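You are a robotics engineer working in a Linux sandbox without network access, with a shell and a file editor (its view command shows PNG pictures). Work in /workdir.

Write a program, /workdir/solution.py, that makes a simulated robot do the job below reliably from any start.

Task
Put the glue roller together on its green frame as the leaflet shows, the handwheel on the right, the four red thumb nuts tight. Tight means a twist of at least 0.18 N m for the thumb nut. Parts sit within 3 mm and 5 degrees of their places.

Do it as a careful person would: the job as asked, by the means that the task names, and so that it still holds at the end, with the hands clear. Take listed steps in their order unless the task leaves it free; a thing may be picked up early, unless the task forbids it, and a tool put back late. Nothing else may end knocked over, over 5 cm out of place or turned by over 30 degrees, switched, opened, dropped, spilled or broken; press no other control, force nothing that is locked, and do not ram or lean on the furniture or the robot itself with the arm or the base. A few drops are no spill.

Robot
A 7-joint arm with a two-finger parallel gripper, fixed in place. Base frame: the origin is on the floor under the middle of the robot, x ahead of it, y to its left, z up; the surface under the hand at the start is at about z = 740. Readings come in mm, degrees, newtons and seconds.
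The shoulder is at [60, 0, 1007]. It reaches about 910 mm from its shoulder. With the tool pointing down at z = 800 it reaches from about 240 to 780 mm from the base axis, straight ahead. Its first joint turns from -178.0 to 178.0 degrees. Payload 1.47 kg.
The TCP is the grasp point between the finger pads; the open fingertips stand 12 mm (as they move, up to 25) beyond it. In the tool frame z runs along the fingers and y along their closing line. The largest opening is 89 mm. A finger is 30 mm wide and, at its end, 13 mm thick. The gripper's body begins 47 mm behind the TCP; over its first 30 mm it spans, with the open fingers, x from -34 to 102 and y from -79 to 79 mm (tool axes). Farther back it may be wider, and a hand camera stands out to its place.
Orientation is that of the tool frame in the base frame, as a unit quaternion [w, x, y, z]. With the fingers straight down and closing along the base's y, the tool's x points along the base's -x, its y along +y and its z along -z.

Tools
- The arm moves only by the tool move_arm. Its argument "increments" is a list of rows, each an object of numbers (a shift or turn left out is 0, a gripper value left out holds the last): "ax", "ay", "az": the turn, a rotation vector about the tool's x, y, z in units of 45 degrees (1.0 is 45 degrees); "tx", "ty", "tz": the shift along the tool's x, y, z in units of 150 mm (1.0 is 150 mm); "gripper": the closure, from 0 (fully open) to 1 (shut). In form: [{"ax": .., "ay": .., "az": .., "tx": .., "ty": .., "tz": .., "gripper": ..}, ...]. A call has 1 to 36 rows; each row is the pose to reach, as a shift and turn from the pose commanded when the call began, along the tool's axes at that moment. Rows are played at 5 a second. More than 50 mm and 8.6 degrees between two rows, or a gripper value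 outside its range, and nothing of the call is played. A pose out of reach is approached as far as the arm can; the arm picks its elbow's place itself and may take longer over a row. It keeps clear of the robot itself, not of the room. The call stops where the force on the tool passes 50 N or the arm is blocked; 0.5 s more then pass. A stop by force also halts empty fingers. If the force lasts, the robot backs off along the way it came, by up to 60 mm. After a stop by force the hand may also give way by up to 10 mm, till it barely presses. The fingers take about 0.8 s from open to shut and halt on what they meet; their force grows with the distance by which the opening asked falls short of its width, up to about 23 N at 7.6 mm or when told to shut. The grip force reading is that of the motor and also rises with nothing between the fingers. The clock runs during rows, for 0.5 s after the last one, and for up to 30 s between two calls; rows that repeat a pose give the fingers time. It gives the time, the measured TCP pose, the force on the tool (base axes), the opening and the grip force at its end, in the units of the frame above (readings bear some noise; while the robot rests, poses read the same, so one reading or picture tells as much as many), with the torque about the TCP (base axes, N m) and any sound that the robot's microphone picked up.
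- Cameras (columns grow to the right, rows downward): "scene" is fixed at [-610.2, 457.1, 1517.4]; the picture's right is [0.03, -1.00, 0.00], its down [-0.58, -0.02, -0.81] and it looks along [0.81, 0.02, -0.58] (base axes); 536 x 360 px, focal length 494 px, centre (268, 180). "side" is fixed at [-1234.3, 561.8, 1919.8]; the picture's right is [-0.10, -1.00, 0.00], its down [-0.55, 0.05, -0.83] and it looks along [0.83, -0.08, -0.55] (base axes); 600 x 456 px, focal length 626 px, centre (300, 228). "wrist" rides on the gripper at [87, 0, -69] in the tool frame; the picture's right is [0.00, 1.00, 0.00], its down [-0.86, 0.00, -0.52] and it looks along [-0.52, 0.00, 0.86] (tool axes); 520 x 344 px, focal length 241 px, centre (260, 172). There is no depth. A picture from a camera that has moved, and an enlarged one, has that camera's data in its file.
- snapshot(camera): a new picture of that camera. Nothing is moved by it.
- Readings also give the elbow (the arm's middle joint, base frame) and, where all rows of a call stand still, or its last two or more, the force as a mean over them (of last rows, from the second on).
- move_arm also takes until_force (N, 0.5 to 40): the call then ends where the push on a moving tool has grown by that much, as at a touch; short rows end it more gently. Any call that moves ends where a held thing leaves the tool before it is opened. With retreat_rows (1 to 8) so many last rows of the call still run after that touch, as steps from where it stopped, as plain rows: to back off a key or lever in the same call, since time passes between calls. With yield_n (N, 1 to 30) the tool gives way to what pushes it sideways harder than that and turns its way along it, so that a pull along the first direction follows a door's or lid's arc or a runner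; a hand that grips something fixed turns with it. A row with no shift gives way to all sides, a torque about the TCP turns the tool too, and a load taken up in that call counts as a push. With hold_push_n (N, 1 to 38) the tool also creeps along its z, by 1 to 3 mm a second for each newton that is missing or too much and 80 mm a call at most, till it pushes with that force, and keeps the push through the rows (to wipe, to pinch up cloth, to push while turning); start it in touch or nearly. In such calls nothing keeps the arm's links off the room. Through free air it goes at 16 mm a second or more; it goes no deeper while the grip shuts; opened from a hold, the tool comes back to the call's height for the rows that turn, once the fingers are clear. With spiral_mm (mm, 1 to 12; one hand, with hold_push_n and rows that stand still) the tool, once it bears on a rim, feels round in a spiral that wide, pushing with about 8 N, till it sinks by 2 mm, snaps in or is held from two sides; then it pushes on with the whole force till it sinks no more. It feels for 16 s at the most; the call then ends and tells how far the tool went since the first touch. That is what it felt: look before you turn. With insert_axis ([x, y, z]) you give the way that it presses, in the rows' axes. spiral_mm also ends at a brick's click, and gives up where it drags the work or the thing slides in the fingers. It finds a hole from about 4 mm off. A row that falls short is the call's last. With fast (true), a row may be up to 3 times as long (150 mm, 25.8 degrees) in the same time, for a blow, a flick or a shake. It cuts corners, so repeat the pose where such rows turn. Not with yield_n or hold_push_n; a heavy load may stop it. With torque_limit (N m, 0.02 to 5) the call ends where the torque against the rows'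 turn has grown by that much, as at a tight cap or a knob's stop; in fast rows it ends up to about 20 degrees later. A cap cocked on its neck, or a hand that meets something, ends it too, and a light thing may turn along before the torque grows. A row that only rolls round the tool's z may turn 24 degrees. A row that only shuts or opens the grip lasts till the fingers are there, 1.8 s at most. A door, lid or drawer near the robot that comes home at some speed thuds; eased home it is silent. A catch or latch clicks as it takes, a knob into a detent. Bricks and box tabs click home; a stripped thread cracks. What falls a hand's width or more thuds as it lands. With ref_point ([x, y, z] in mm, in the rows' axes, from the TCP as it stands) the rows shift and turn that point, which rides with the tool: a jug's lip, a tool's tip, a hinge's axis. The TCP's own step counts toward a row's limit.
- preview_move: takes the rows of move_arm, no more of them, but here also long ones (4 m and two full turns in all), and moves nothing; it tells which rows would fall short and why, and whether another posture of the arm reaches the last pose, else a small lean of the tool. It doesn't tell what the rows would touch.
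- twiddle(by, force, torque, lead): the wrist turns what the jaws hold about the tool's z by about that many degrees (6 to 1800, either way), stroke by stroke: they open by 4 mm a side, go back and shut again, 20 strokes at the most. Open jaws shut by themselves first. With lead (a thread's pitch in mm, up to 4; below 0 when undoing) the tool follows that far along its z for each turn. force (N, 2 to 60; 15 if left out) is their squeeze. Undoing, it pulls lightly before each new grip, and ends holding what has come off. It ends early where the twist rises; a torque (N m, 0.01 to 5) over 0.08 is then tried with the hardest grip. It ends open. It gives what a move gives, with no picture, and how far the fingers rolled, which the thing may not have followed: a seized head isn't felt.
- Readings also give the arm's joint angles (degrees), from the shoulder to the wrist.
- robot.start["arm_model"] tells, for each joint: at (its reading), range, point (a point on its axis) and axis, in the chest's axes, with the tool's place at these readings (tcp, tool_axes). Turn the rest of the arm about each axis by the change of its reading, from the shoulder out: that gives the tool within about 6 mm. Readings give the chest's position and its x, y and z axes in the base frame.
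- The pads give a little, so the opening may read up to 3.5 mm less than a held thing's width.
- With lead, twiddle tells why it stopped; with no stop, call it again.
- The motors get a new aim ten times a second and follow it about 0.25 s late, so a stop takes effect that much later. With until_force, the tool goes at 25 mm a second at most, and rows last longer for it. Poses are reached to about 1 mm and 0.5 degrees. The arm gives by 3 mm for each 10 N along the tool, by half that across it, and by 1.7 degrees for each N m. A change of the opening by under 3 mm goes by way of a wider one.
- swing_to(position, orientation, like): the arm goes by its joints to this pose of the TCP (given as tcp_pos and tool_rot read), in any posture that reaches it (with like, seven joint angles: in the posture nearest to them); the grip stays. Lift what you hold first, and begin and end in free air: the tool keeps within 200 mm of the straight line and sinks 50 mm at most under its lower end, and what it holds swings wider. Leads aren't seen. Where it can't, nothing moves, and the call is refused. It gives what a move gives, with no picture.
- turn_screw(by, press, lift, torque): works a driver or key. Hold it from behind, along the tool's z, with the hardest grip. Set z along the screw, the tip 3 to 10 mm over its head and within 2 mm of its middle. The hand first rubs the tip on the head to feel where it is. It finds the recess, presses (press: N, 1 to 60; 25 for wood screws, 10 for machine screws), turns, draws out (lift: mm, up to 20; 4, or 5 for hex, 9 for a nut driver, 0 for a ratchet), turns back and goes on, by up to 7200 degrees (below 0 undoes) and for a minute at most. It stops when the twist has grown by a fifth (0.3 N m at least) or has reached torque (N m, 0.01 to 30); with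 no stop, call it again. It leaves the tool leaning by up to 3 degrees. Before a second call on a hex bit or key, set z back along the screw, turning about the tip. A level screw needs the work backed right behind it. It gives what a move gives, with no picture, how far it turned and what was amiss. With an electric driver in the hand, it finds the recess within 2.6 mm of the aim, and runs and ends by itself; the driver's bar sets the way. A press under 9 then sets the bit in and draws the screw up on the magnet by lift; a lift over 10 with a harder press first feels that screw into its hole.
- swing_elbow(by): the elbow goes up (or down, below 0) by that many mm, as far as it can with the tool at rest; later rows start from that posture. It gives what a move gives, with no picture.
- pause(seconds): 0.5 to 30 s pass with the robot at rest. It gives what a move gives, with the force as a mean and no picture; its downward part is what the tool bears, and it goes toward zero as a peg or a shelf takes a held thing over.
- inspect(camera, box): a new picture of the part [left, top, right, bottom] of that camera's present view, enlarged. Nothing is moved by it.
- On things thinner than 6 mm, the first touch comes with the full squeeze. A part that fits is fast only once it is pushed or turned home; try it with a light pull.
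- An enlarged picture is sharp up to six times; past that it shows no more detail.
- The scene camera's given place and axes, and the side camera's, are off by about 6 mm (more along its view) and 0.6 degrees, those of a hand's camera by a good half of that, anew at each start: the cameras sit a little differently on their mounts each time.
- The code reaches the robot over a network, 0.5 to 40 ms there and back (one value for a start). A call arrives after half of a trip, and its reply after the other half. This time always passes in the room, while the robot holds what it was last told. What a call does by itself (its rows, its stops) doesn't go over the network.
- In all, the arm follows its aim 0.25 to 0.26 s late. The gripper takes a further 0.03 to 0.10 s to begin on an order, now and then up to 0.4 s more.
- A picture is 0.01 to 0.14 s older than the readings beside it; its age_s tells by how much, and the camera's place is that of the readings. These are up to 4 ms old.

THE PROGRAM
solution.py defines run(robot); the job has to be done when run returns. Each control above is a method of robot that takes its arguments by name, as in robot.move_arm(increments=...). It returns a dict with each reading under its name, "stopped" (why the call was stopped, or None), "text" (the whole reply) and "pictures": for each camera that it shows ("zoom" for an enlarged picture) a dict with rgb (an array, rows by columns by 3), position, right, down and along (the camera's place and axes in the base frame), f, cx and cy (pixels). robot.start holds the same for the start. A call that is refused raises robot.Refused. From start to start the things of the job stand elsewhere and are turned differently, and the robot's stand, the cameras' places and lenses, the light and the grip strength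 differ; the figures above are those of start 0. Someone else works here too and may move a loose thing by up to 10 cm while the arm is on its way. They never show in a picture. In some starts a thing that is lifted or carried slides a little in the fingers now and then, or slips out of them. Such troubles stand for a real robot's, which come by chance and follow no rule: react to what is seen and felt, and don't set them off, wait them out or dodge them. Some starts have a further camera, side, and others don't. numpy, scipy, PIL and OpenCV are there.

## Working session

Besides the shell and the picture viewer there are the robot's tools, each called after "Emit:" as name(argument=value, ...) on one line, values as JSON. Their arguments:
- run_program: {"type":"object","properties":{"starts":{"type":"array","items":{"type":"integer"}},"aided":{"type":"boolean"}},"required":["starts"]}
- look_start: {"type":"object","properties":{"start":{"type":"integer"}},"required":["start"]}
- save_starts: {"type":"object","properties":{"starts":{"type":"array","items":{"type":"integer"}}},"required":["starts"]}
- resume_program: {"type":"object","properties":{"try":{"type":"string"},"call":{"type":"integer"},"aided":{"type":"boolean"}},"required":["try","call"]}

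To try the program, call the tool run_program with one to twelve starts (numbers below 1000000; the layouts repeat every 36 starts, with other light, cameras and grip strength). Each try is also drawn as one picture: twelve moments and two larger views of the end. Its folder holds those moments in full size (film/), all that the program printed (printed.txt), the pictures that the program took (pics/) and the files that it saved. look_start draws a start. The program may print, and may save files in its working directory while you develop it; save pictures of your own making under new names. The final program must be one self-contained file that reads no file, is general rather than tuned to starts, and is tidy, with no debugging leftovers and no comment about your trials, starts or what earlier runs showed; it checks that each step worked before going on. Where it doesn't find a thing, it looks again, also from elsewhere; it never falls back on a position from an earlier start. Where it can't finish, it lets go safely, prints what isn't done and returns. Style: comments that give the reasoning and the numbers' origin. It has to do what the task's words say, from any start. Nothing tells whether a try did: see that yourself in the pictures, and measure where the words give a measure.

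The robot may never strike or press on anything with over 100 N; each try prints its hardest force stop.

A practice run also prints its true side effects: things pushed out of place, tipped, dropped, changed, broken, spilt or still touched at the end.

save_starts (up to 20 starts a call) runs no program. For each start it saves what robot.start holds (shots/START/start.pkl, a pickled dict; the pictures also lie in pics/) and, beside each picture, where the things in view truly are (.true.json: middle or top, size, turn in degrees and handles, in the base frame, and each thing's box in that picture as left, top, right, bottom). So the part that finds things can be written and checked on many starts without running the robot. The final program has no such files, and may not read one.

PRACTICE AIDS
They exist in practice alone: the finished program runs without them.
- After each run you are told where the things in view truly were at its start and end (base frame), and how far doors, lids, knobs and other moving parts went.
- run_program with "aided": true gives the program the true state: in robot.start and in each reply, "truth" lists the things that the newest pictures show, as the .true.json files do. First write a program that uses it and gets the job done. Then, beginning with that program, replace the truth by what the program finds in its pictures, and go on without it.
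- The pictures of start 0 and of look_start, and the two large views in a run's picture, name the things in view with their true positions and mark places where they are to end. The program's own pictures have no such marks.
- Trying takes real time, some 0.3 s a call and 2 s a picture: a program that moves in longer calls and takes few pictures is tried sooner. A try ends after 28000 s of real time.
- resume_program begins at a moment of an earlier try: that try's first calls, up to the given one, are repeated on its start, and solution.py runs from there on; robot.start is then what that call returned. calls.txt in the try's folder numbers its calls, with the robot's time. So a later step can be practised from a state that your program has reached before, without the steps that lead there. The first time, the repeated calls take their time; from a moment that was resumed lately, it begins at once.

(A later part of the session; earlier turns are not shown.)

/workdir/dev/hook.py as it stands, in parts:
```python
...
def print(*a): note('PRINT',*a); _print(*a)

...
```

Emit:
run_program(starts=[166,167,168,169,170,171,172,173,174,175,176,177])

```text
start 166: the program ran to its end; ended at 2500 s after 852 calls; force stops 0; side effects: none; picture: runs/033_start166/film.png
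truly, at the start (base frame, mm): steel glue roller middle [379.0, 238.0, 778.0], turned -90.0 degrees; rubber roller middle [466.0, 250.0, 778.0], turned -90.0 degrees; glue trough middle [548.0, 227.0, 754.0], turned -96.0 degrees; feed table middle [433.0, -267.0, 750.0], turned 87.0 degrees; orange wiper bar middle [580.0, -30.0, 765.0], turned -90.0 degrees; brass bearing block middle [339.0, -282.0, 750.0], turned 154.0 degrees; white spacer block middle [357.0, -184.0, 777.0], turned -177.0 degrees; black bearing block middle [624.0, -200.0, 751.0], turned -113.0 degrees; bridge bar middle [560.0, -365.0, 761.0], turned -90.0 degrees; brass bearing block middle [664.0, -353.0, 750.0], turned 44.0 degrees; white spacer block middle [454.0, -158.0, 777.0], turned 67.0 degrees; black bearing block middle [550.0, -318.0, 751.0], turned 28.0 degrees; bridge bar middle [560.0, -415.0, 761.0], turned -90.0 degrees; thumb nut middle [510.0, -156.0, 748.0], turned -24.0 degrees; thumb nut middle [532.0, -236.0, 748.0], turned -87.0 degrees; thumb nut middle [566.0, -182.0, 748.0], turned -45.0 degrees
truly, at the end (base frame, mm): steel glue roller middle [460.0, -42.0, 789.0], turned -90.0 degrees; rubber roller middle [460.0, -29.0, 863.0], turned 90.0 degrees; glue trough middle [460.0, -31.0, 766.0], turned -90.0 degrees; feed table middle [380.0, -30.0, 816.0], turned 90.0 degrees; orange wiper bar middle [489.0, -30.0, 803.0], turned -90.0 degrees; brass bearing block middle [460.0, 55.0, 780.0], turned -90.0 degrees; white spacer block middle [460.0, -115.0, 827.0], turned -90.0 degrees; black bearing block middle [460.0, -115.0, 874.0], turned -90.0 degrees; bridge bar middle [460.0, 55.0, 889.0], turned -90.0 degrees; white spacer block middle [460.0, 55.0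, 827.0], turned -90.0 degrees; black bearing block middle [460.0, 55.0, 874.0], turned 90.0 degrees; bridge bar middle [459.0, -115.0, 889.0], turned -90.0 degrees; thumb nut middle [493.0, -115.0, 902.0], turned -30.0 degrees; thumb nut middle [493.0, 55.0, 902.0], turned -116.0 degrees; thumb nut middle [427.0, -115.0, 902.0], turned -92.0 degrees; thumb nut middle [427.0, 55.0, 902.0], turned -35.0 degrees
feed table: the fingers met something on the way to the feed table
The glue roller is together; the thumb nuts bore 0.30, 0.30, 0.30, 0.30 N m.

start 167: the program ran to its end; ended at 2277 s after 768 calls; force stops 0; side effects: none; picture: runs/033_start167/film.png
truly, at the start (base frame, mm): steel glue roller middle [135.0, 472.0, 778.0], turned -45.0 degrees; rubber roller middle [188.0, 541.0, 778.0], turned -45.0 degrees; glue trough middle [328.0, 523.0, 754.0], turned -38.0 degrees; feed table middle [682.0, -39.0, 760.0], turned -15.0 degrees; orange wiper bar middle [467.0, 424.0, 765.0], turned -45.0 degrees; brass bearing block middle [544.0, 445.0, 750.0], turned 13.0 degrees; white spacer block middle [525.0, 161.0, 777.0], turned -126.0 degrees; black bearing block middle [617.0, 420.0, 751.0], turned -62.0 degrees; bridge bar middle [689.0, 173.0, 761.0], turned -45.0 degrees; brass bearing block middle [472.0, 503.0, 750.0], turned -16.0 degrees; white spacer block middle [533.0, 98.0, 777.0], turned 137.0 degrees; black bearing block middle [583.0, 213.0, 751.0], turned -116.0 degrees; bridge bar middle [725.0, 138.0, 761.0], turned -45.0 degrees; thumb nut middle [497.0, 216.0, 748.0], turned 47.0 degrees; thumb nut middle [658.0, 260.0, 748.0], turned -165.0 degrees; thumb nut middle [594.0, 357.0, 748.0], turned 41.0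 degrees
truly, at the end (base frame, mm): steel glue roller middle [390.0, 331.0, 789.0], turned -45.0 degrees; rubber roller middle [382.0, 340.0, 863.0], turned -45.0 degrees; glue trough middle [382.0, 338.0, 766.0], turned -45.0 degrees; feed table middle [325.0, 284.0, 816.0], turned 135.0 degrees; orange wiper bar middle [402.0, 360.0, 803.0], turned -45.0 degrees; brass bearing block middle [322.0, 399.0, 780.0], turned -45.0 degrees; white spacer block middle [442.0, 279.0, 827.0], turned -45.0 degrees; black bearing block middle [442.0, 279.0, 874.0], turned -45.0 degrees; bridge bar middle [323.0, 399.0, 889.0], turned -45.0 degrees; brass bearing block middle [442.0, 279.0, 780.0], turned -45.0 degrees; white spacer block middle [322.0, 399.0, 827.0], turned 135.0 degrees; black bearing block middle [322.0, 399.0, 874.0], turned -45.0 degrees; bridge bar middle [443.0, 279.0, 889.0], turned -45.0 degrees; thumb nut middle [465.0, 303.0, 902.0], turned 36.0 degrees; thumb nut middle [345.0, 423.0, 902.0], turned 155.0 degrees; thumb nut middle [298.0, 376.0, 902.0], turned 7.0 degrees
The glue roller is together; the thumb nuts bore 0.30, 0.30, 0.30, 0.30 N m.

start 168: the program ran to its end; ended at 2443 s after 842 calls; force stops 0; side effects: none; picture: runs/033_start168/film.png
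truly, at the start (base frame, mm): steel glue roller middle [29.0, 507.0, 778.0], turned -45.0 degrees; rubber roller middle [82.0, 577.0, 778.0], turned -45.0 degrees; glue trough middle [163.0, 641.0, 754.0], turned -46.0 degrees; feed table middle [575.0, 12.0, 760.0], turned 149.0 degrees; orange wiper bar middle [361.0, 460.0, 765.0], turned -45.0 degrees; brass bearing block middle [467.0, 296.0, 750.0], turned -8.0 degrees; white spacer block middle [719.0, 126.0, 777.0], turned 15.0 degrees; black bearing block middle [501.0, -28.0, 751.0], turned -94.0 degrees; bridge bar middle [583.0, 208.0, 761.0], turned -45.0 degrees; brass bearing block middle [386.0, 539.0, 750.0], turned -173.0 degrees; white spacer block middle [374.0, 197.0, 777.0], turned -23.0 degrees; black bearing block middle [571.0, 294.0, 751.0], turned 125.0 degrees; bridge bar middle [619.0, 173.0, 761.0], turned -45.0 degrees; thumb nut middle [429.0, 357.0, 748.0], turned -146.0 degrees; thumb nut middle [433.0, 102.0, 748.0], turned 137.0 degrees; thumb nut middle [514.0, 408.0, 748.0], turned -63.0 degrees
truly, at the end (base frame, mm): steel glue roller middle [284.0, 367.0, 789.0], turned -45.0 degrees; rubber roller middle [275.0, 375.0, 863.0], turned -45.0 degrees; glue trough middle [275.0, 375.0, 766.0], turned -45.0 degrees; feed table middle [220.0, 318.0, 816.0], turned -45.0 degrees; orange wiper bar middle [296.0, 395.0, 803.0], turned -45.0 degrees; brass bearing block middle [216.0, 435.0, 780.0], turned -45.0 degrees; white spacer block middle [216.0, 434.0, 827.0], turned 135.0 degrees; black bearing block middle [336.0, 314.0, 874.0], turned -45.0 degrees; bridge bar middle [217.0, 434.0, 889.0], turned -45.0 degrees; brass bearing block middle [336.0, 314.0, 780.0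], turned -45.0 degrees; white spacer block middle [336.0, 314.0, 827.0], turned -45.0 degrees; black bearing block middle [216.0, 434.0, 874.0], turned 135.0 degrees; bridge bar middle [336.0, 313.0, 889.0], turned -45.0 degrees; thumb nut middle [359.0, 338.0, 902.0], turned 148.0 degrees; thumb nut middle [313.0, 291.0, 902.0], turned 106.0 degrees; thumb nut middle [239.0, 458.0, 902.0], turned -47.0 degrees
thumb nut: the fingers found no thumb nut between them
thumb nut: the arm was stopped: no headway
The glue roller is together; the thumb nuts bore 0.30, 0.30, 0.30, 0.30 N m.

start 169: the program ran to its end; ended at 2613 s after 903 calls; force stops 0; side effects: none; picture: runs/033_start169/film.png
truly, at the start (base frame, mm): steel glue roller middle [719.0, 42.0, 778.0], turned -135.0 degrees; rubber roller middle [789.0, -11.0, 778.0], turned -135.0 degrees; glue trough middle [820.0, -88.0, 754.0], turned -132.0 degrees; feed table middle [218.0, -506.0, 755.0], turned 115.0 degrees; orange wiper bar middle [672.0, -290.0, 765.0], turned -135.0 degrees; brass bearing block middle [379.0, -266.0, 750.0], turned -34.0 degrees; white spacer block middle [465.0, -281.0, 777.0], turned 42.0 degrees; black bearing block middle [383.0, -357.0, 751.0], turned -106.0 degrees; bridge bar middle [421.0, -513.0, 761.0], turned -135.0 degrees; brass bearing block middle [614.0, -391.0, 750.0], turned 126.0 degrees; white spacer block middle [472.0, -429.0, 777.0], turned -10.0 degrees; black bearing block middle [509.0, -530.0, 751.0], turned 103.0 degrees; bridge bar middle [385.0, -548.0, 761.0], turned -135.0 degrees; thumb nut middle [526.0, -385.0, 748.0], turned -123.0 degrees; thumb nut middle [418.0, -398.0, 748.0], turned -104.0 degrees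; thumb nut middle [608.0, -461.0, 748.0], turned -67.0 degrees
truly, at the end (base frame, mm): steel glue roller middle [579.0, -213.0, 789.0], turned -135.0 degrees; rubber roller middle [587.0, -205.0, 863.0], turned -135.0 degrees; glue trough middle [587.0, -205.0, 766.0], turned -135.0 degrees; feed table middle [530.0, -149.0, 816.0], turned -135.0 degrees; orange wiper bar middle [607.0, -225.0, 803.0], turned -135.0 degrees; brass bearing block middle [527.0, -265.0, 780.0], turned 45.0 degrees; white spacer block middle [647.0, -145.0, 827.0], turned 45.0 degrees; black bearing block middle [526.0, -265.0, 874.0], turned -135.0 degrees; bridge bar middle [647.0, -146.0, 889.0], turned -135.0 degrees; brass bearing block middle [647.0, -145.0, 780.0], turned 45.0 degrees; white spacer block middle [527.0, -265.0, 827.0], turned 45.0 degrees; black bearing block middle [646.0, -145.0, 874.0], turned 45.0 degrees; bridge bar middle [526.0, -265.0, 889.0], turned -135.0 degrees; thumb nut middle [624.0, -122.0, 902.0], turned -140.0 degrees; thumb nut middle [670.0, -168.0, 902.0], turned -136.0 degrees; thumb nut middle [550.0, -288.0, 902.0], turned -170.0 degrees
black bearing block: the arm was stopped: stopped in row 5: the held thing left the tool; the commanded pose is now the measured one
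The glue roller is together; the thumb nuts bore 0.30, 0.30, 0.30, 0.30 N m.

start 170: the program ran to its end; ended at 2751 s after 1000 calls; force stops 0; side effects: none; picture: runs/033_start170/film.png
truly, at the start (base frame, mm): steel glue roller middle [135.0, 613.0, 778.0], turned -45.0 degrees; rubber roller middle [188.0, 683.0, 778.0], turned -45.0 degrees; glue trough middle [532.0, 616.0, 754.0], turned -79.0 degrees; feed table middle [629.0, 124.0, 767.0], turned 48.0 degrees; orange wiper bar middle [467.0, 566.0, 765.0], turned -45.0 degrees; brass bearing block middle [678.0, 496.0, 750.0], turned -93.0 degrees; white spacer block middle [515.0, 232.0, 777.0], turned 24.0 degrees; black bearing block middle [437.0, 315.0, 751.0], turned -99.0 degrees; bridge bar middle [689.0, 315.0, 761.0], turned -45.0 degrees; brass bearing block middle [538.0, 289.0, 750.0], turned 127.0 degrees; white spacer block middle [490.0, 473.0, 777.0], turned 63.0 degrees; black bearing block middle [621.0, 427.0, 751.0], turned -48.0 degrees; bridge bar middle [721.0, 283.0, 761.0], turned -45.0 degrees; thumb nut middle [535.0, 443.0, 748.0], turned -143.0 degrees; thumb nut middle [545.0, 374.0, 748.0], turned 77.0 degrees; thumb nut middle [599.0, 465.0, 748.0], turned -59.0 degrees
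truly, at the end (base frame, mm): steel glue roller middle [391.0, 473.0, 789.0], turned -45.0 degrees; rubber roller middle [383.0, 481.0, 863.0], turned -45.0 degrees; glue trough middle [383.0, 481.0, 766.0], turned -45.0 degrees; feed table middle [326.0, 424.0, 816.0], turned 135.0 degrees; orange wiper bar middle [402.0, 501.0, 803.0], turned -45.0 degrees; brass bearing block middle [442.0, 421.0, 780.0], turned -45.0 degrees; white spacer block middle [322.0, 541.0, 827.0], turned -45.0 degrees; black bearing block middle [322.0, 540.0, 874.0], turned -45.0 degrees; bridge bar middle [443.0, 420.0, 889.0], turned -45.0 degrees; brass bearing block middle [322.0, 541.0, 780.0], turned 135.0 degrees; white spacer block middle [442.0, 420.0, 827.0], turned 135.0 degrees; black bearing block middle [442.0, 420.0, 874.0], turned -45.0 degrees; bridge bar middle [321.0, 541.0, 889.0], turned -45.0 degrees; thumb nut middle [345.0, 564.0, 902.0], turned -107.0 degrees; thumb nut middle [299.0, 518.0, 902.0], turned 48.0 degrees; thumb nut middle [419.0, 397.0, 902.0], turned -109.0 degrees
bridge bar: the bridge bar slipped out of the fingers
The glue roller is together; the thumb nuts bore 0.30, 0.30, 0.30, 0.30 N m.

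start 171: the program ran to its end; ended at 2445 s after 842 calls; force stops 0; side effects: none; picture: runs/033_start171/film.png
truly, at the start (base frame, mm): steel glue roller middle [29.0, 578.0, 778.0], turned -45.0 degrees; rubber roller middle [82.0, 648.0, 778.0], turned -45.0 degrees; glue trough middle [164.0, 673.0, 754.0], turned -43.0 degrees; feed table middle [651.0, 369.0, 750.0], turned 159.0 degrees; orange wiper bar middle [361.0, 530.0, 765.0], turned -45.0 degrees; brass bearing block middle [469.0, 416.0, 750.0], turned -145.0 degrees; white spacer block middle [362.0, 195.0, 777.0], turned 74.0 degrees; black bearing block middle [161.0, 377.0, 751.0], turned 50.0 degrees; bridge bar middle [583.0, 279.0, 761.0], turned -45.0 degrees; brass bearing block middle [393.0, 328.0, 750.0], turned -158.0 degrees; white spacer block middle [700.0, 197.0, 777.0], turned -108.0 degrees; black bearing block middle [424.0, 265.0, 751.0], turned 10.0 degrees; bridge bar middle [619.0, 244.0, 761.0], turned -45.0 degrees; thumb nut middle [447.0, 345.0, 748.0], turned 52.0 degrees; thumb nut middle [478.0, 300.0, 748.0], turned 144.0 degrees; thumb nut middle [454.0, 592.0, 748.0], turned -1.0 degrees
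truly, at the end (base frame, mm): steel glue roller middle [284.0, 438.0, 789.0], turned -45.0 degrees; rubber roller middle [276.0, 444.0, 863.0], turned -45.0 degrees; glue trough middle [276.0, 446.0, 766.0], turned -45.0 degrees; feed table middle [219.0, 390.0, 816.0], turned -45.0 degrees; orange wiper bar middle [296.0, 465.0, 803.0], turned -45.0 degrees; brass bearing block middle [336.0, 385.0, 780.0], turned 135.0 degrees; white spacer block middle [336.0, 385.0, 826.0], turned 135.0 degrees; black bearing block middle [336.0, 385.0, 874.0], turned 135.0 degrees; bridge bar middle [336.0, 385.0, 889.0], turned -45.0 degrees; brass bearing block middle [216.0, 506.0, 780.0], turned 135.0 degrees; white spacer block middle [216.0, 505.0, 826.0], turned -45.0 degrees; black bearing block middle [216.0, 505.0, 874.0], turned -45.0 degrees; bridge bar middle [216.0, 505.0, 889.0], turned -46.0 degrees; thumb nut middle [239.0, 529.0, 902.0], turned 7.0 degrees; thumb nut middle [192.0, 482.0, 902.0], turned 133.0 degrees; thumb nut middle [359.0, 409.0, 902.0], turned 161.0 degrees
brass bearing block: the fingers found no brass bearing block between them
The glue roller is together; the thumb nuts bore 0.30, 0.30, 0.30, 0.30 N m.

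start 172: the program ran to its end; ended at 2356 s after 821 calls; force stops 0; side effects: none; picture: runs/033_start172/film.png
truly, at the start (base frame, mm): steel glue roller middle [29.0, 578.0, 778.0], turned -45.0 degrees; rubber roller middle [82.0, 648.0, 778.0], turned -45.0 degrees; glue trough middle [146.0, 699.0, 754.0], turned -54.0 degrees; feed table middle [559.0, 57.0, 755.0], turned -162.0 degrees; orange wiper bar middle [361.0, 530.0, 765.0], turned -45.0 degrees; brass bearing block middle [443.0, 536.0, 750.0], turned -13.0 degrees; white spacer block middle [482.0, 206.0, 777.0], turned -42.0 degrees; black bearing block middle [637.0, 175.0, 751.0], turned 175.0 degrees; bridge bar middle [583.0, 279.0, 761.0], turned -45.0 degrees; brass bearing block middle [426.0, 429.0, 750.0], turned 29.0 degrees; white spacer block middle [318.0, 270.0, 777.0], turned 173.0 degrees; black bearing block middle [483.0, 497.0, 751.0], turned -73.0 degrees; bridge bar middle [619.0, 244.0, 761.0], turned -45.0 degrees; thumb nut middle [392.0, 336.0, 748.0], turned 14.0 degrees; thumb nut middle [467.0, 307.0, 748.0], turned 102.0 degrees; thumb nut middle [463.0, 381.0, 748.0], turned 40.0 degrees
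truly, at the end (base frame, mm): steel glue roller middle [284.0, 437.0, 789.0], turned -45.0 degrees; rubber roller middle [276.0, 445.0, 863.0], turned -45.0 degrees; glue trough middle [277.0, 445.0, 766.0], turned 135.0 degrees; feed table middle [220.0, 388.0, 816.0], turned -45.0 degrees; orange wiper bar middle [297.0, 465.0, 803.0], turned -45.0 degrees; brass bearing block middle [336.0, 385.0, 780.0], turned -45.0 degrees; white spacer block middle [216.0, 505.0, 827.0], turned -45.0 degrees; black bearing block middle [336.0, 385.0, 874.0], turned 135.0 degrees; bridge bar middle [215.0, 505.0, 889.0], turned -46.0 degrees; brass bearing block middle [216.0, 505.0, 780.0], turned -45.0 degrees; white spacer block middle [336.0, 385.0, 827.0], turned -45.0 degrees; black bearing block middle [216.0, 506.0, 874.0], turned 135.0 degrees; bridge bar middle [336.0, 384.0, 889.0], turned -45.0 degrees; thumb nut middle [359.0, 409.0, 902.0], turned 35.0 degrees; thumb nut middle [192.0, 482.0, 902.0], turned 71.0 degrees; thumb nut middle [313.0, 362.0, 902.0], turned -24.0 degrees
The glue roller is together; the thumb nuts bore 0.30, 0.30, 0.30, 0.30 N m.

start 173: the program ran to its end; ended at 2600 s after 910 calls; force stops 0; side effects: none; picture: runs/033_start173/film.png
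truly, at the start (base frame, mm): steel glue roller middle [29.0, 578.0, 778.0], turned -45.0 degrees; rubber roller middle [82.0, 648.0, 778.0], turned -45.0 degrees; glue trough middle [171.0, 672.0, 754.0], turned -43.0 degrees; feed table middle [557.0, 428.0, 758.0], turned -73.0 degrees; orange wiper bar middle [361.0, 530.0, 765.0], turned -45.0 degrees; brass bearing block middle [266.0, 607.0, 750.0], turned 172.0 degrees; white spacer block middle [378.0, 249.0, 777.0], turned -18.0 degrees; black bearing block middle [386.0, 153.0, 751.0], turned -167.0 degrees; bridge bar middle [583.0, 279.0, 761.0], turned -45.0 degrees; brass bearing block middle [465.0, 239.0, 750.0], turned -5.0 degrees; white spacer block middle [346.0, 206.0, 777.0], turned 28.0 degrees; black bearing block middle [721.0, 245.0, 751.0], turned 35.0 degrees; bridge bar middle [619.0, 244.0, 761.0], turned -45.0 degrees; thumb nut middle [353.0, 321.0, 748.0], turned -146.0 degrees; thumb nut middle [423.0, 325.0, 748.0], turned -49.0 degrees; thumb nut middle [440.0, 522.0, 748.0], turned 116.0 degrees
truly, at the end (base frame, mm): steel glue roller middle [285.0, 437.0, 789.0], turned -45.0 degrees; rubber roller middle [276.0, 445.0, 863.0], turned -45.0 degrees; glue trough middle [276.0, 446.0, 766.0], turned -45.0 degrees; feed table middle [220.0, 389.0, 816.0], turned -45.0 degrees; orange wiper bar middle [296.0, 466.0, 803.0], turned -45.0 degrees; brass bearing block middle [336.0, 385.0, 780.0], turned -45.0 degrees; white spacer block middle [216.0, 505.0, 826.0], turned -45.0 degrees; black bearing block middle [216.0, 505.0, 874.0], turned 135.0 degrees; bridge bar middle [217.0, 505.0, 889.0], turned -45.0 degrees; brass bearing block middle [216.0, 506.0, 780.0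], turned -45.0 degrees; white spacer block middle [336.0, 386.0, 827.0], turned -45.0 degrees; black bearing block middle [336.0, 385.0, 874.0], turned 135.0 degrees; bridge bar middle [336.0, 385.0, 889.0], turned -45.0 degrees; thumb nut middle [313.0, 362.0, 902.0], turned -121.0 degrees; thumb nut middle [192.0, 482.0, 902.0], turned -66.0 degrees; thumb nut middle [239.0, 529.0, 902.0], turned 98.0 degrees
brass bearing block: the fingers found no brass bearing block between them
The glue roller is together; the thumb nuts bore 0.30, 0.30, 0.30, 0.30 N m.

start 174: the program ran to its end; ended at 2440 s after 824 calls; force stops 0; side effects: none; picture: runs/033_start174/film.png
truly, at the start (base frame, mm): steel glue roller middle [-6.0, 613.0, 778.0], turned -45.0 degrees; rubber roller middle [47.0, 683.0, 778.0], turned -45.0 degrees; glue trough middle [141.0, 695.0, 754.0], turned -45.0 degrees; feed table middle [363.0, 368.0, 757.0], turned -33.0 degrees; orange wiper bar middle [325.0, 566.0, 765.0], turned -45.0 degrees; brass bearing block middle [357.0, 232.0, 750.0], turned -40.0 degrees; white spacer block middle [594.0, 207.0, 777.0], turned -8.0 degrees; black bearing block middle [312.0, 535.0, 751.0], turned 54.0 degrees; bridge bar middle [548.0, 315.0, 761.0], turned -45.0 degrees; brass bearing block middle [642.0, 399.0, 750.0], turned 144.0 degrees; white spacer block middle [512.0, 498.0, 777.0], turned 137.0 degrees; black bearing block middle [447.0, 255.0, 751.0], turned -1.0 degrees; bridge bar middle [583.0, 279.0, 761.0], turned -45.0 degrees; thumb nut middle [405.0, 407.0, 748.0], turned 41.0 degrees; thumb nut middle [448.0, 358.0, 748.0], turned 41.0 degrees; thumb nut middle [422.0, 573.0, 748.0], turned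 -81.0 degrees
truly, at the end (base frame, mm): steel glue roller middle [250.0, 472.0, 789.0], turned -45.0 degrees; rubber roller middle [240.0, 480.0, 863.0], turned -45.0 degrees; glue trough middle [240.0, 482.0, 766.0], turned 135.0 degrees; feed table middle [184.0, 424.0, 816.0], turned -45.0 degrees; orange wiper bar middle [261.0, 501.0, 803.0], turned -45.0 degrees; brass bearing block middle [301.0, 421.0, 780.0], turned -45.0 degrees; white spacer block middle [181.0, 541.0, 827.0], turned -45.0 degrees; black bearing block middle [301.0, 420.0, 874.0], turned 135.0 degrees; bridge bar middle [181.0, 540.0, 889.0], turned -46.0 degrees; brass bearing block middle [181.0, 541.0, 780.0], turned 135.0 degrees; white spacer block middle [301.0, 421.0, 827.0], turned 135.0 degrees; black bearing block middle [180.0, 541.0, 874.0], turned -45.0 degrees; bridge bar middle [301.0, 420.0, 889.0], turned -45.0 degrees; thumb nut middle [324.0, 444.0, 902.0], turned 16.0 degrees; thumb nut middle [277.0, 397.0, 902.0], turned -19.0 degrees; thumb nut middle [204.0, 564.0, 902.0], turned 180.0 degrees
The glue roller is together; the thumb nuts bore 0.30, 0.30, 0.30, 0.30 N m.

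start 175: the program ran to its end; ended at 2479 s after 862 calls; force stops 0; side effects: none; picture: runs/033_start175/film.png
truly, at the start (base frame, mm): steel glue roller middle [171.0, 578.0, 778.0], turned -45.0 degrees; rubber roller middle [223.0, 647.0, 778.0], turned -45.0 degrees; glue trough middle [301.0, 678.0, 754.0], turned -41.0 degrees; feed table middle [741.0, 73.0, 759.0], turned -46.0 degrees; orange wiper bar middle [502.0, 530.0, 765.0], turned -45.0 degrees; brass bearing block middle [436.0, 275.0, 750.0], turned 118.0 degrees; white spacer block middle [597.0, 399.0, 777.0], turned -46.0 degrees; black bearing block middle [362.0, 297.0, 751.0], turned -157.0 degrees; bridge bar middle [725.0, 279.0, 761.0], turned -45.0 degrees; brass bearing block middle [685.0, 447.0, 750.0], turned 88.0 degrees; white spacer block middle [547.0, 225.0, 777.0], turned -46.0 degrees; black bearing block middle [683.0, 352.0, 751.0], turned 87.0 degrees; bridge bar middle [760.0, 244.0, 761.0], turned -45.0 degrees; thumb nut middle [505.0, 284.0, 748.0], turned -4.0 degrees; thumb nut middle [552.0, 369.0, 748.0], turned -90.0 degrees; thumb nut middle [616.0, 341.0, 748.0], turned -171.0 degrees
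truly, at the end (base frame, mm): steel glue roller middle [426.0, 437.0, 789.0], turned -45.0 degrees; rubber roller middle [418.0, 446.0, 863.0], turned -45.0 degrees; glue trough middle [417.0, 446.0, 766.0], turned 135.0 degrees; feed table middle [361.0, 389.0, 816.0], turned 135.0 degrees; orange wiper bar middle [438.0, 466.0, 803.0], turned -45.0 degrees; brass bearing block middle [357.0, 506.0, 780.0], turned 135.0 degrees; white spacer block middle [477.0, 385.0, 827.0], turned -45.0 degrees; black bearing block middle [478.0, 385.0, 874.0], turned 135.0 degrees; bridge bar middle [478.0, 385.0, 889.0], turned -46.0 degrees; brass bearing block middle [478.0, 385.0, 780.0], turned 135.0 degrees; white spacer block middle [357.0, 505.0, 827.0], turned -45.0 degrees; black bearing block middle [357.0, 506.0, 874.0], turned 135.0 degrees; bridge bar middle [357.0, 505.0, 889.0], turned -45.0 degrees; thumb nut middle [381.0, 529.0, 902.0], turned -83.0 degrees; thumb nut middle [501.0, 409.0, 902.0], turned -90.0 degrees; thumb nut middle [334.0, 482.0, 902.0], turned 157.0 degrees
The glue roller is together; the thumb nuts bore 0.30, 0.30, 0.30, 0.30 N m.

start 176: the program ran to its end; ended at 2336 s after 806 calls; force stops 0; side effects: none; picture: runs/033_start176/film.png
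truly, at the start (base frame, mm): steel glue roller middle [135.0, 472.0, 778.0], turned -45.0 degrees; rubber roller middle [188.0, 541.0, 778.0], turned -45.0 degrees; glue trough middle [267.0, 574.0, 754.0], turned -45.0 degrees; feed table middle [601.0, 237.0, 759.0], turned 119.0 degrees; orange wiper bar middle [467.0, 424.0, 765.0], turned -45.0 degrees; brass bearing block middle [690.0, 234.0, 750.0], turned -17.0 degrees; white spacer block middle [542.0, 338.0, 777.0], turned 81.0 degrees; black bearing block middle [772.0, 31.0, 751.0], turned -25.0 degrees; bridge bar middle [689.0, 173.0, 761.0], turned -45.0 degrees; brass bearing block middle [393.0, 135.0, 750.0], turned -106.0 degrees; white spacer block middle [511.0, 176.0, 777.0], turned 91.0 degrees; black bearing block middle [673.0, 302.0, 751.0], turned 161.0 degrees; bridge bar middle [734.0, 129.0, 761.0], turned -44.0 degrees; thumb nut middle [471.0, 225.0, 748.0], turned 81.0 degrees; thumb nut middle [566.0, 219.0, 748.0], turned 103.0 degrees; thumb nut middle [625.0, 337.0, 748.0], turned -171.0 degrees
truly, at the end (base frame, mm): steel glue roller middle [391.0, 331.0, 789.0], turned -45.0 degrees; rubber roller middle [382.0, 339.0, 863.0], turned -45.0 degrees; glue trough middle [383.0, 340.0, 766.0], turned -45.0 degrees; feed table middle [326.0, 283.0, 816.0], turned -45.0 degrees; orange wiper bar middle [403.0, 359.0, 803.0], turned -45.0 degrees; brass bearing block middle [442.0, 279.0, 780.0], turned -45.0 degrees; white spacer block middle [322.0, 399.0, 827.0], turned 135.0 degrees; black bearing block middle [442.0, 279.0, 874.0], turned -45.0 degrees; bridge bar middle [442.0, 278.0, 889.0], turned -45.0 degrees; brass bearing block middle [322.0, 400.0, 780.0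], turned -45.0 degrees; white spacer block middle [442.0, 279.0, 826.0], turned 135.0 degrees; black bearing block middle [322.0, 399.0, 874.0], turned -45.0 degrees; bridge bar middle [322.0, 399.0, 889.0], turned -45.0 degrees; thumb nut middle [465.0, 303.0, 902.0], turned 94.0 degrees; thumb nut middle [345.0, 423.0, 902.0], turned 69.0 degrees; thumb nut middle [298.0, 376.0, 902.0], turned -165.0 degrees
The glue roller is together; the thumb nuts bore 0.30, 0.30, 0.30, 0.30 N m.

start 177: the program ran to its end; ended at 2511 s after 870 calls; force stops 0; side effects: none; picture: runs/033_start177/film.png
truly, at the start (base frame, mm): steel glue roller middle [719.0, 113.0, 778.0], turned -135.0 degrees; rubber roller middle [789.0, 60.0, 778.0], turned -135.0 degrees; glue trough middle [843.0, 2.0, 754.0], turned -132.0 degrees; feed table middle [179.0, -408.0, 759.0], turned -137.0 degrees; orange wiper bar middle [672.0, -219.0, 765.0], turned -135.0 degrees; brass bearing block middle [515.0, -339.0, 750.0], turned -86.0 degrees; white spacer block middle [571.0, -258.0, 777.0], turned 22.0 degrees; black bearing block middle [434.0, -202.0, 751.0], turned 170.0 degrees; bridge bar middle [421.0, -442.0, 761.0], turned -135.0 degrees; brass bearing block middle [740.0, -83.0, 750.0], turned -81.0 degrees; white spacer block middle [340.0, -319.0, 777.0], turned 109.0 degrees; black bearing block middle [597.0, -411.0, 751.0], turned 52.0 degrees; bridge bar middle [386.0, -477.0, 761.0], turned -135.0 degrees; thumb nut middle [391.0, -253.0, 748.0], turned 5.0 degrees; thumb nut middle [487.0, -418.0, 748.0], turned -12.0 degrees; thumb nut middle [730.0, -247.0, 748.0], turned 19.0 degrees
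truly, at the end (base frame, mm): steel glue roller middle [579.0, -143.0, 789.0], turned -135.0 degrees; rubber roller middle [586.0, -135.0, 863.0], turned -135.0 degrees; glue trough middle [587.0, -134.0, 766.0], turned -135.0 degrees; feed table middle [531.0, -77.0, 816.0], turned 45.0 degrees; orange wiper bar middle [607.0, -155.0, 803.0], turned -135.0 degrees; brass bearing block middle [527.0, -195.0, 780.0], turned -135.0 degrees; white spacer block middle [647.0, -74.0, 827.0], turned 45.0 degrees; black bearing block middle [647.0, -74.0, 874.0], turned -135.0 degrees; bridge bar middle [648.0, -75.0, 889.0], turned -136.0 degrees; brass bearing block middle [647.0, -74.0, 780.0], turned -135.0 degrees; white spacer block middle [527.0, -194.0, 827.0], turned 45.0 degrees; black bearing block middle [526.0, -194.0, 874.0], turned 45.0 degrees; bridge bar middle [527.0, -193.0, 889.0], turned -135.0 degrees; thumb nut middle [670.0, -97.0, 902.0], turned -21.0 degrees; thumb nut middle [624.0, -51.0, 902.0], turned 47.0 degrees; thumb nut middle [550.0, -218.0, 902.0], turned -52.0 degrees
glue trough: the fingers met something on the way to the glue trough
The glue roller is together; the thumb nuts bore 0.30, 0.30, 0.30, 0.30 N m.
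```

```bash
cd /workdir; ls runs/033_start166 runs/033_start166/film; ls runs/033_start166/pics | tail -4; python - <<'E'
from PIL import Image, ImageDraw
import glob
m=Image.new('RGB',(4*480,3*320))
for k,s in enumerate(range(166,178)):
    f=sorted(glob.glob(f'runs/033_start{s}/pics/*zoom.png'))[-1]
    im=Image.open(f).convert('RGB').resize((480,320)); ImageDraw.Draw(im).text((4,4),str(s),fill='yellow'); m.paste(im,(k%4*480,k//4*320))
m.save('pics/m.png')
m=Image.new('RGB',(4*450,3*330))
for k,s in enumerate(range(166,178)):
    im=Image.open(f'runs/033_start{s}/film.png').convert('RGB').crop((700,600,1245,1000)).resize((450,330)); ImageDraw.Draw(im).text((4,4),str(s),fill='red'); m.paste(im,(k%4*450,k//4*330))
m.save('pics/m2.png')
E
```

```text
runs/033_start166:
calls.txt
film
film.png
pics
printed.txt
solution.py

runs/033_start166/film:
00_0s.png
01_44s.png
02_148s.png
03_237s.png
04_371s.png
05_586s.png
06_804s.png
07_1049s.png
08_1294s.png
09_1631s.png
10_2061s.png
11_2500s.png
886_zoom.json
886_zoom.png
888_zoom.json
888_zoom.png
```

View /workdir/pics/m2.png

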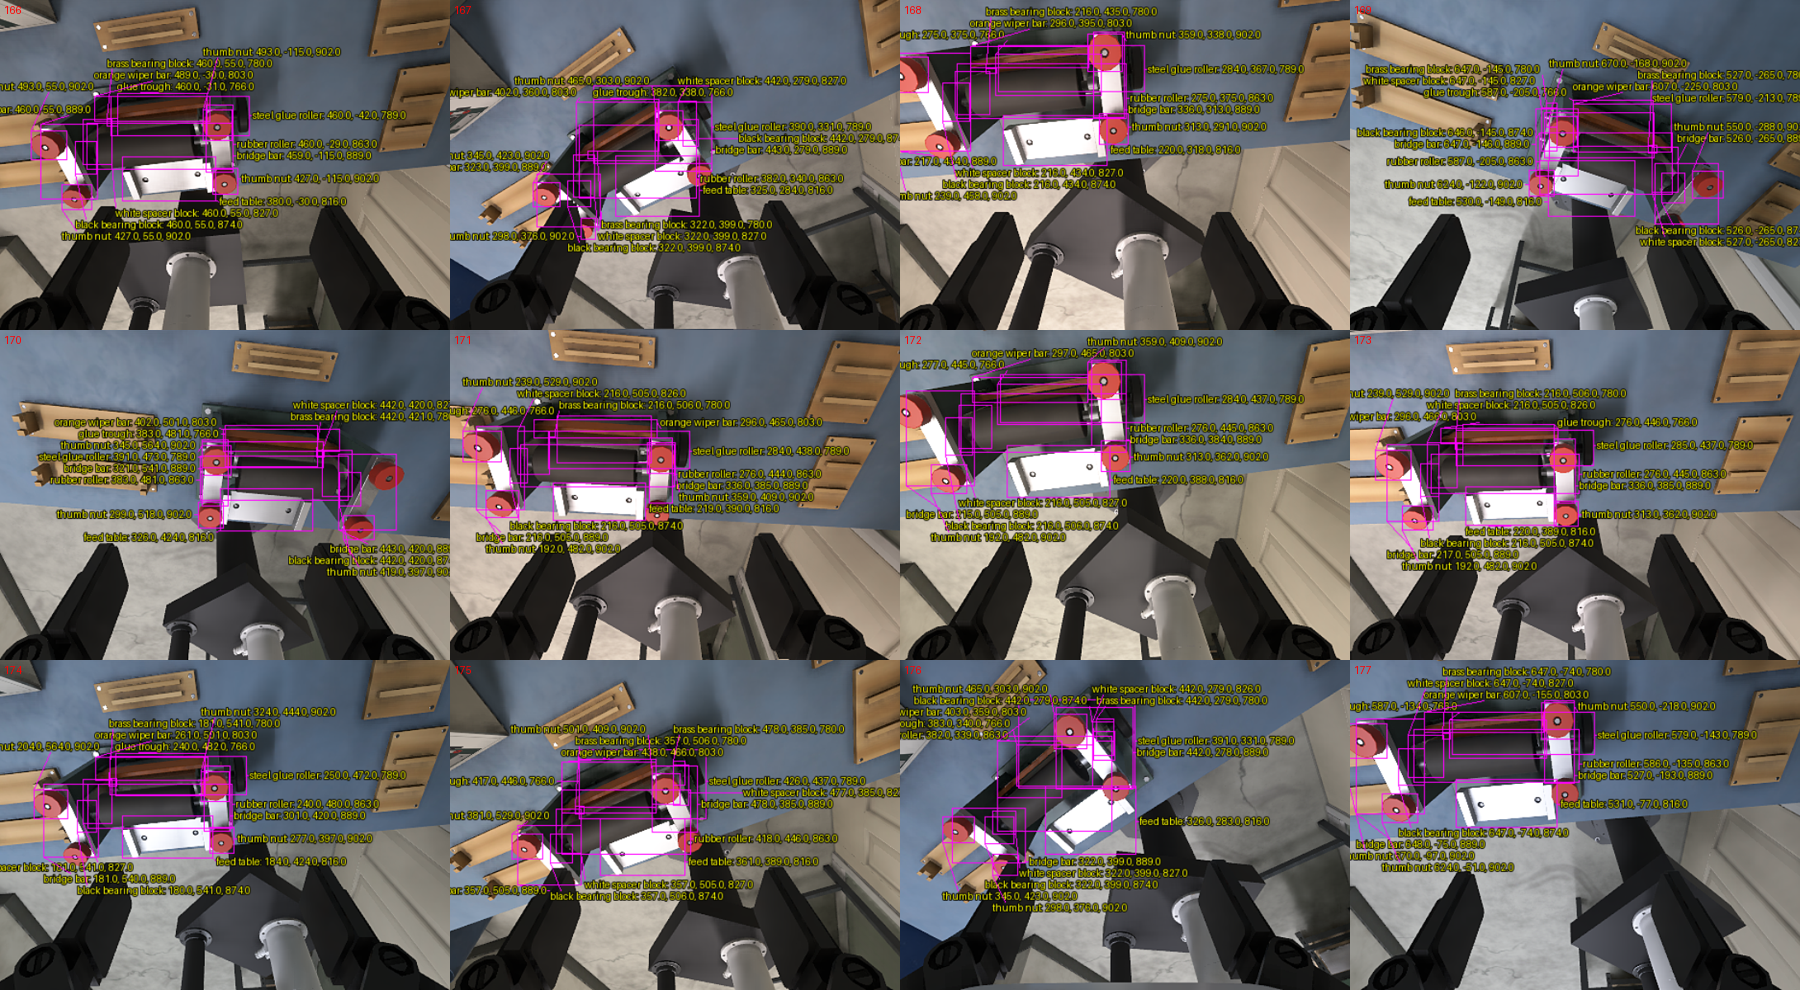

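```bash
cd /workdir && python - <<'E'
from PIL import Image, ImageDraw
import glob
m=Image.open('pics/m.png').resize((1440,720))
fs=sorted(glob.glob('runs/033_start166/pics/*zoom.png'))
import json,numpy as np
out=[]
for f in fs:
    j=json.load(open(f[:-3]+'json')); p=np.array([460,-115,780.])-j['position']; z=p@j['along']
    u,v=j['f']*(p@j['right'])/z+j['cx'],j['f']*(p@j['down'])/z+j['cy']; w,h=Image.open(f).size
    if abs(u-w/2)<40 and abs(v-h/2)<40 and j['f']>700: out.append(f)
print(out)
M=Image.new('RGB',(1440,960)); M.paste(m,(0,0))
for k,f in enumerate(out[:4]): M.paste(Image.open(f).convert('RGB').resize((360,240)),(k*360,720))
M.save('pics/m3.png')
E
```

```text
['runs/033_start166/pics/201_zoom.png', 'runs/033_start166/pics/204_zoom.png']
```

View /workdir/pics/m3.png

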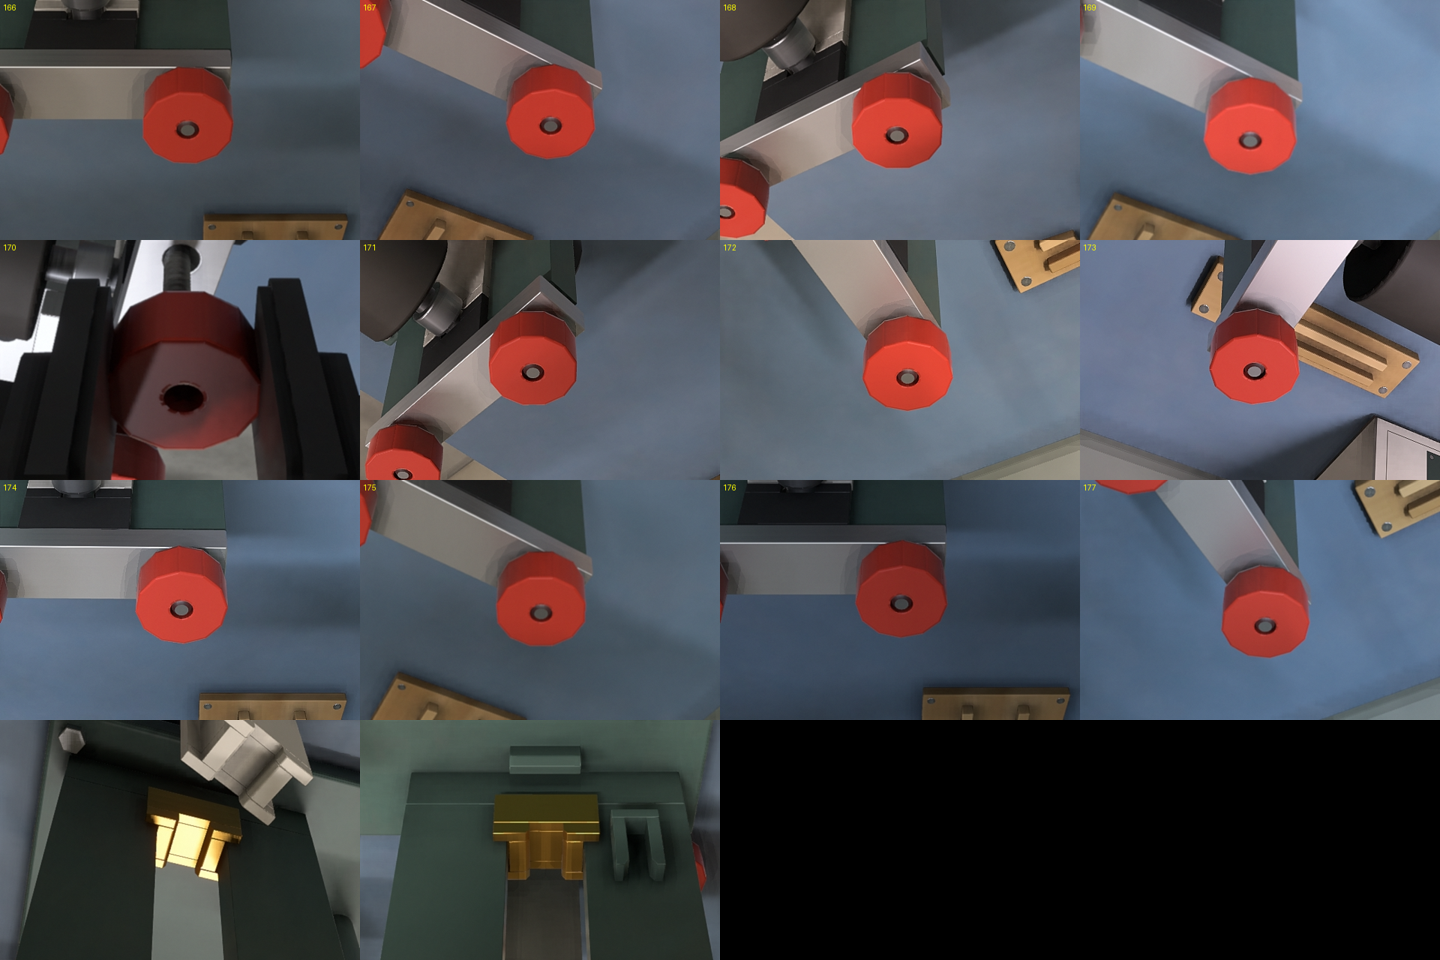

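```bash
cd /workdir && f=$(ls runs/033_start170/pics/*zoom.png | sort -V | tail -1); echo $f; cp $f pics/m4.png
```

```text
runs/033_start170/pics/1037_zoom.png
```

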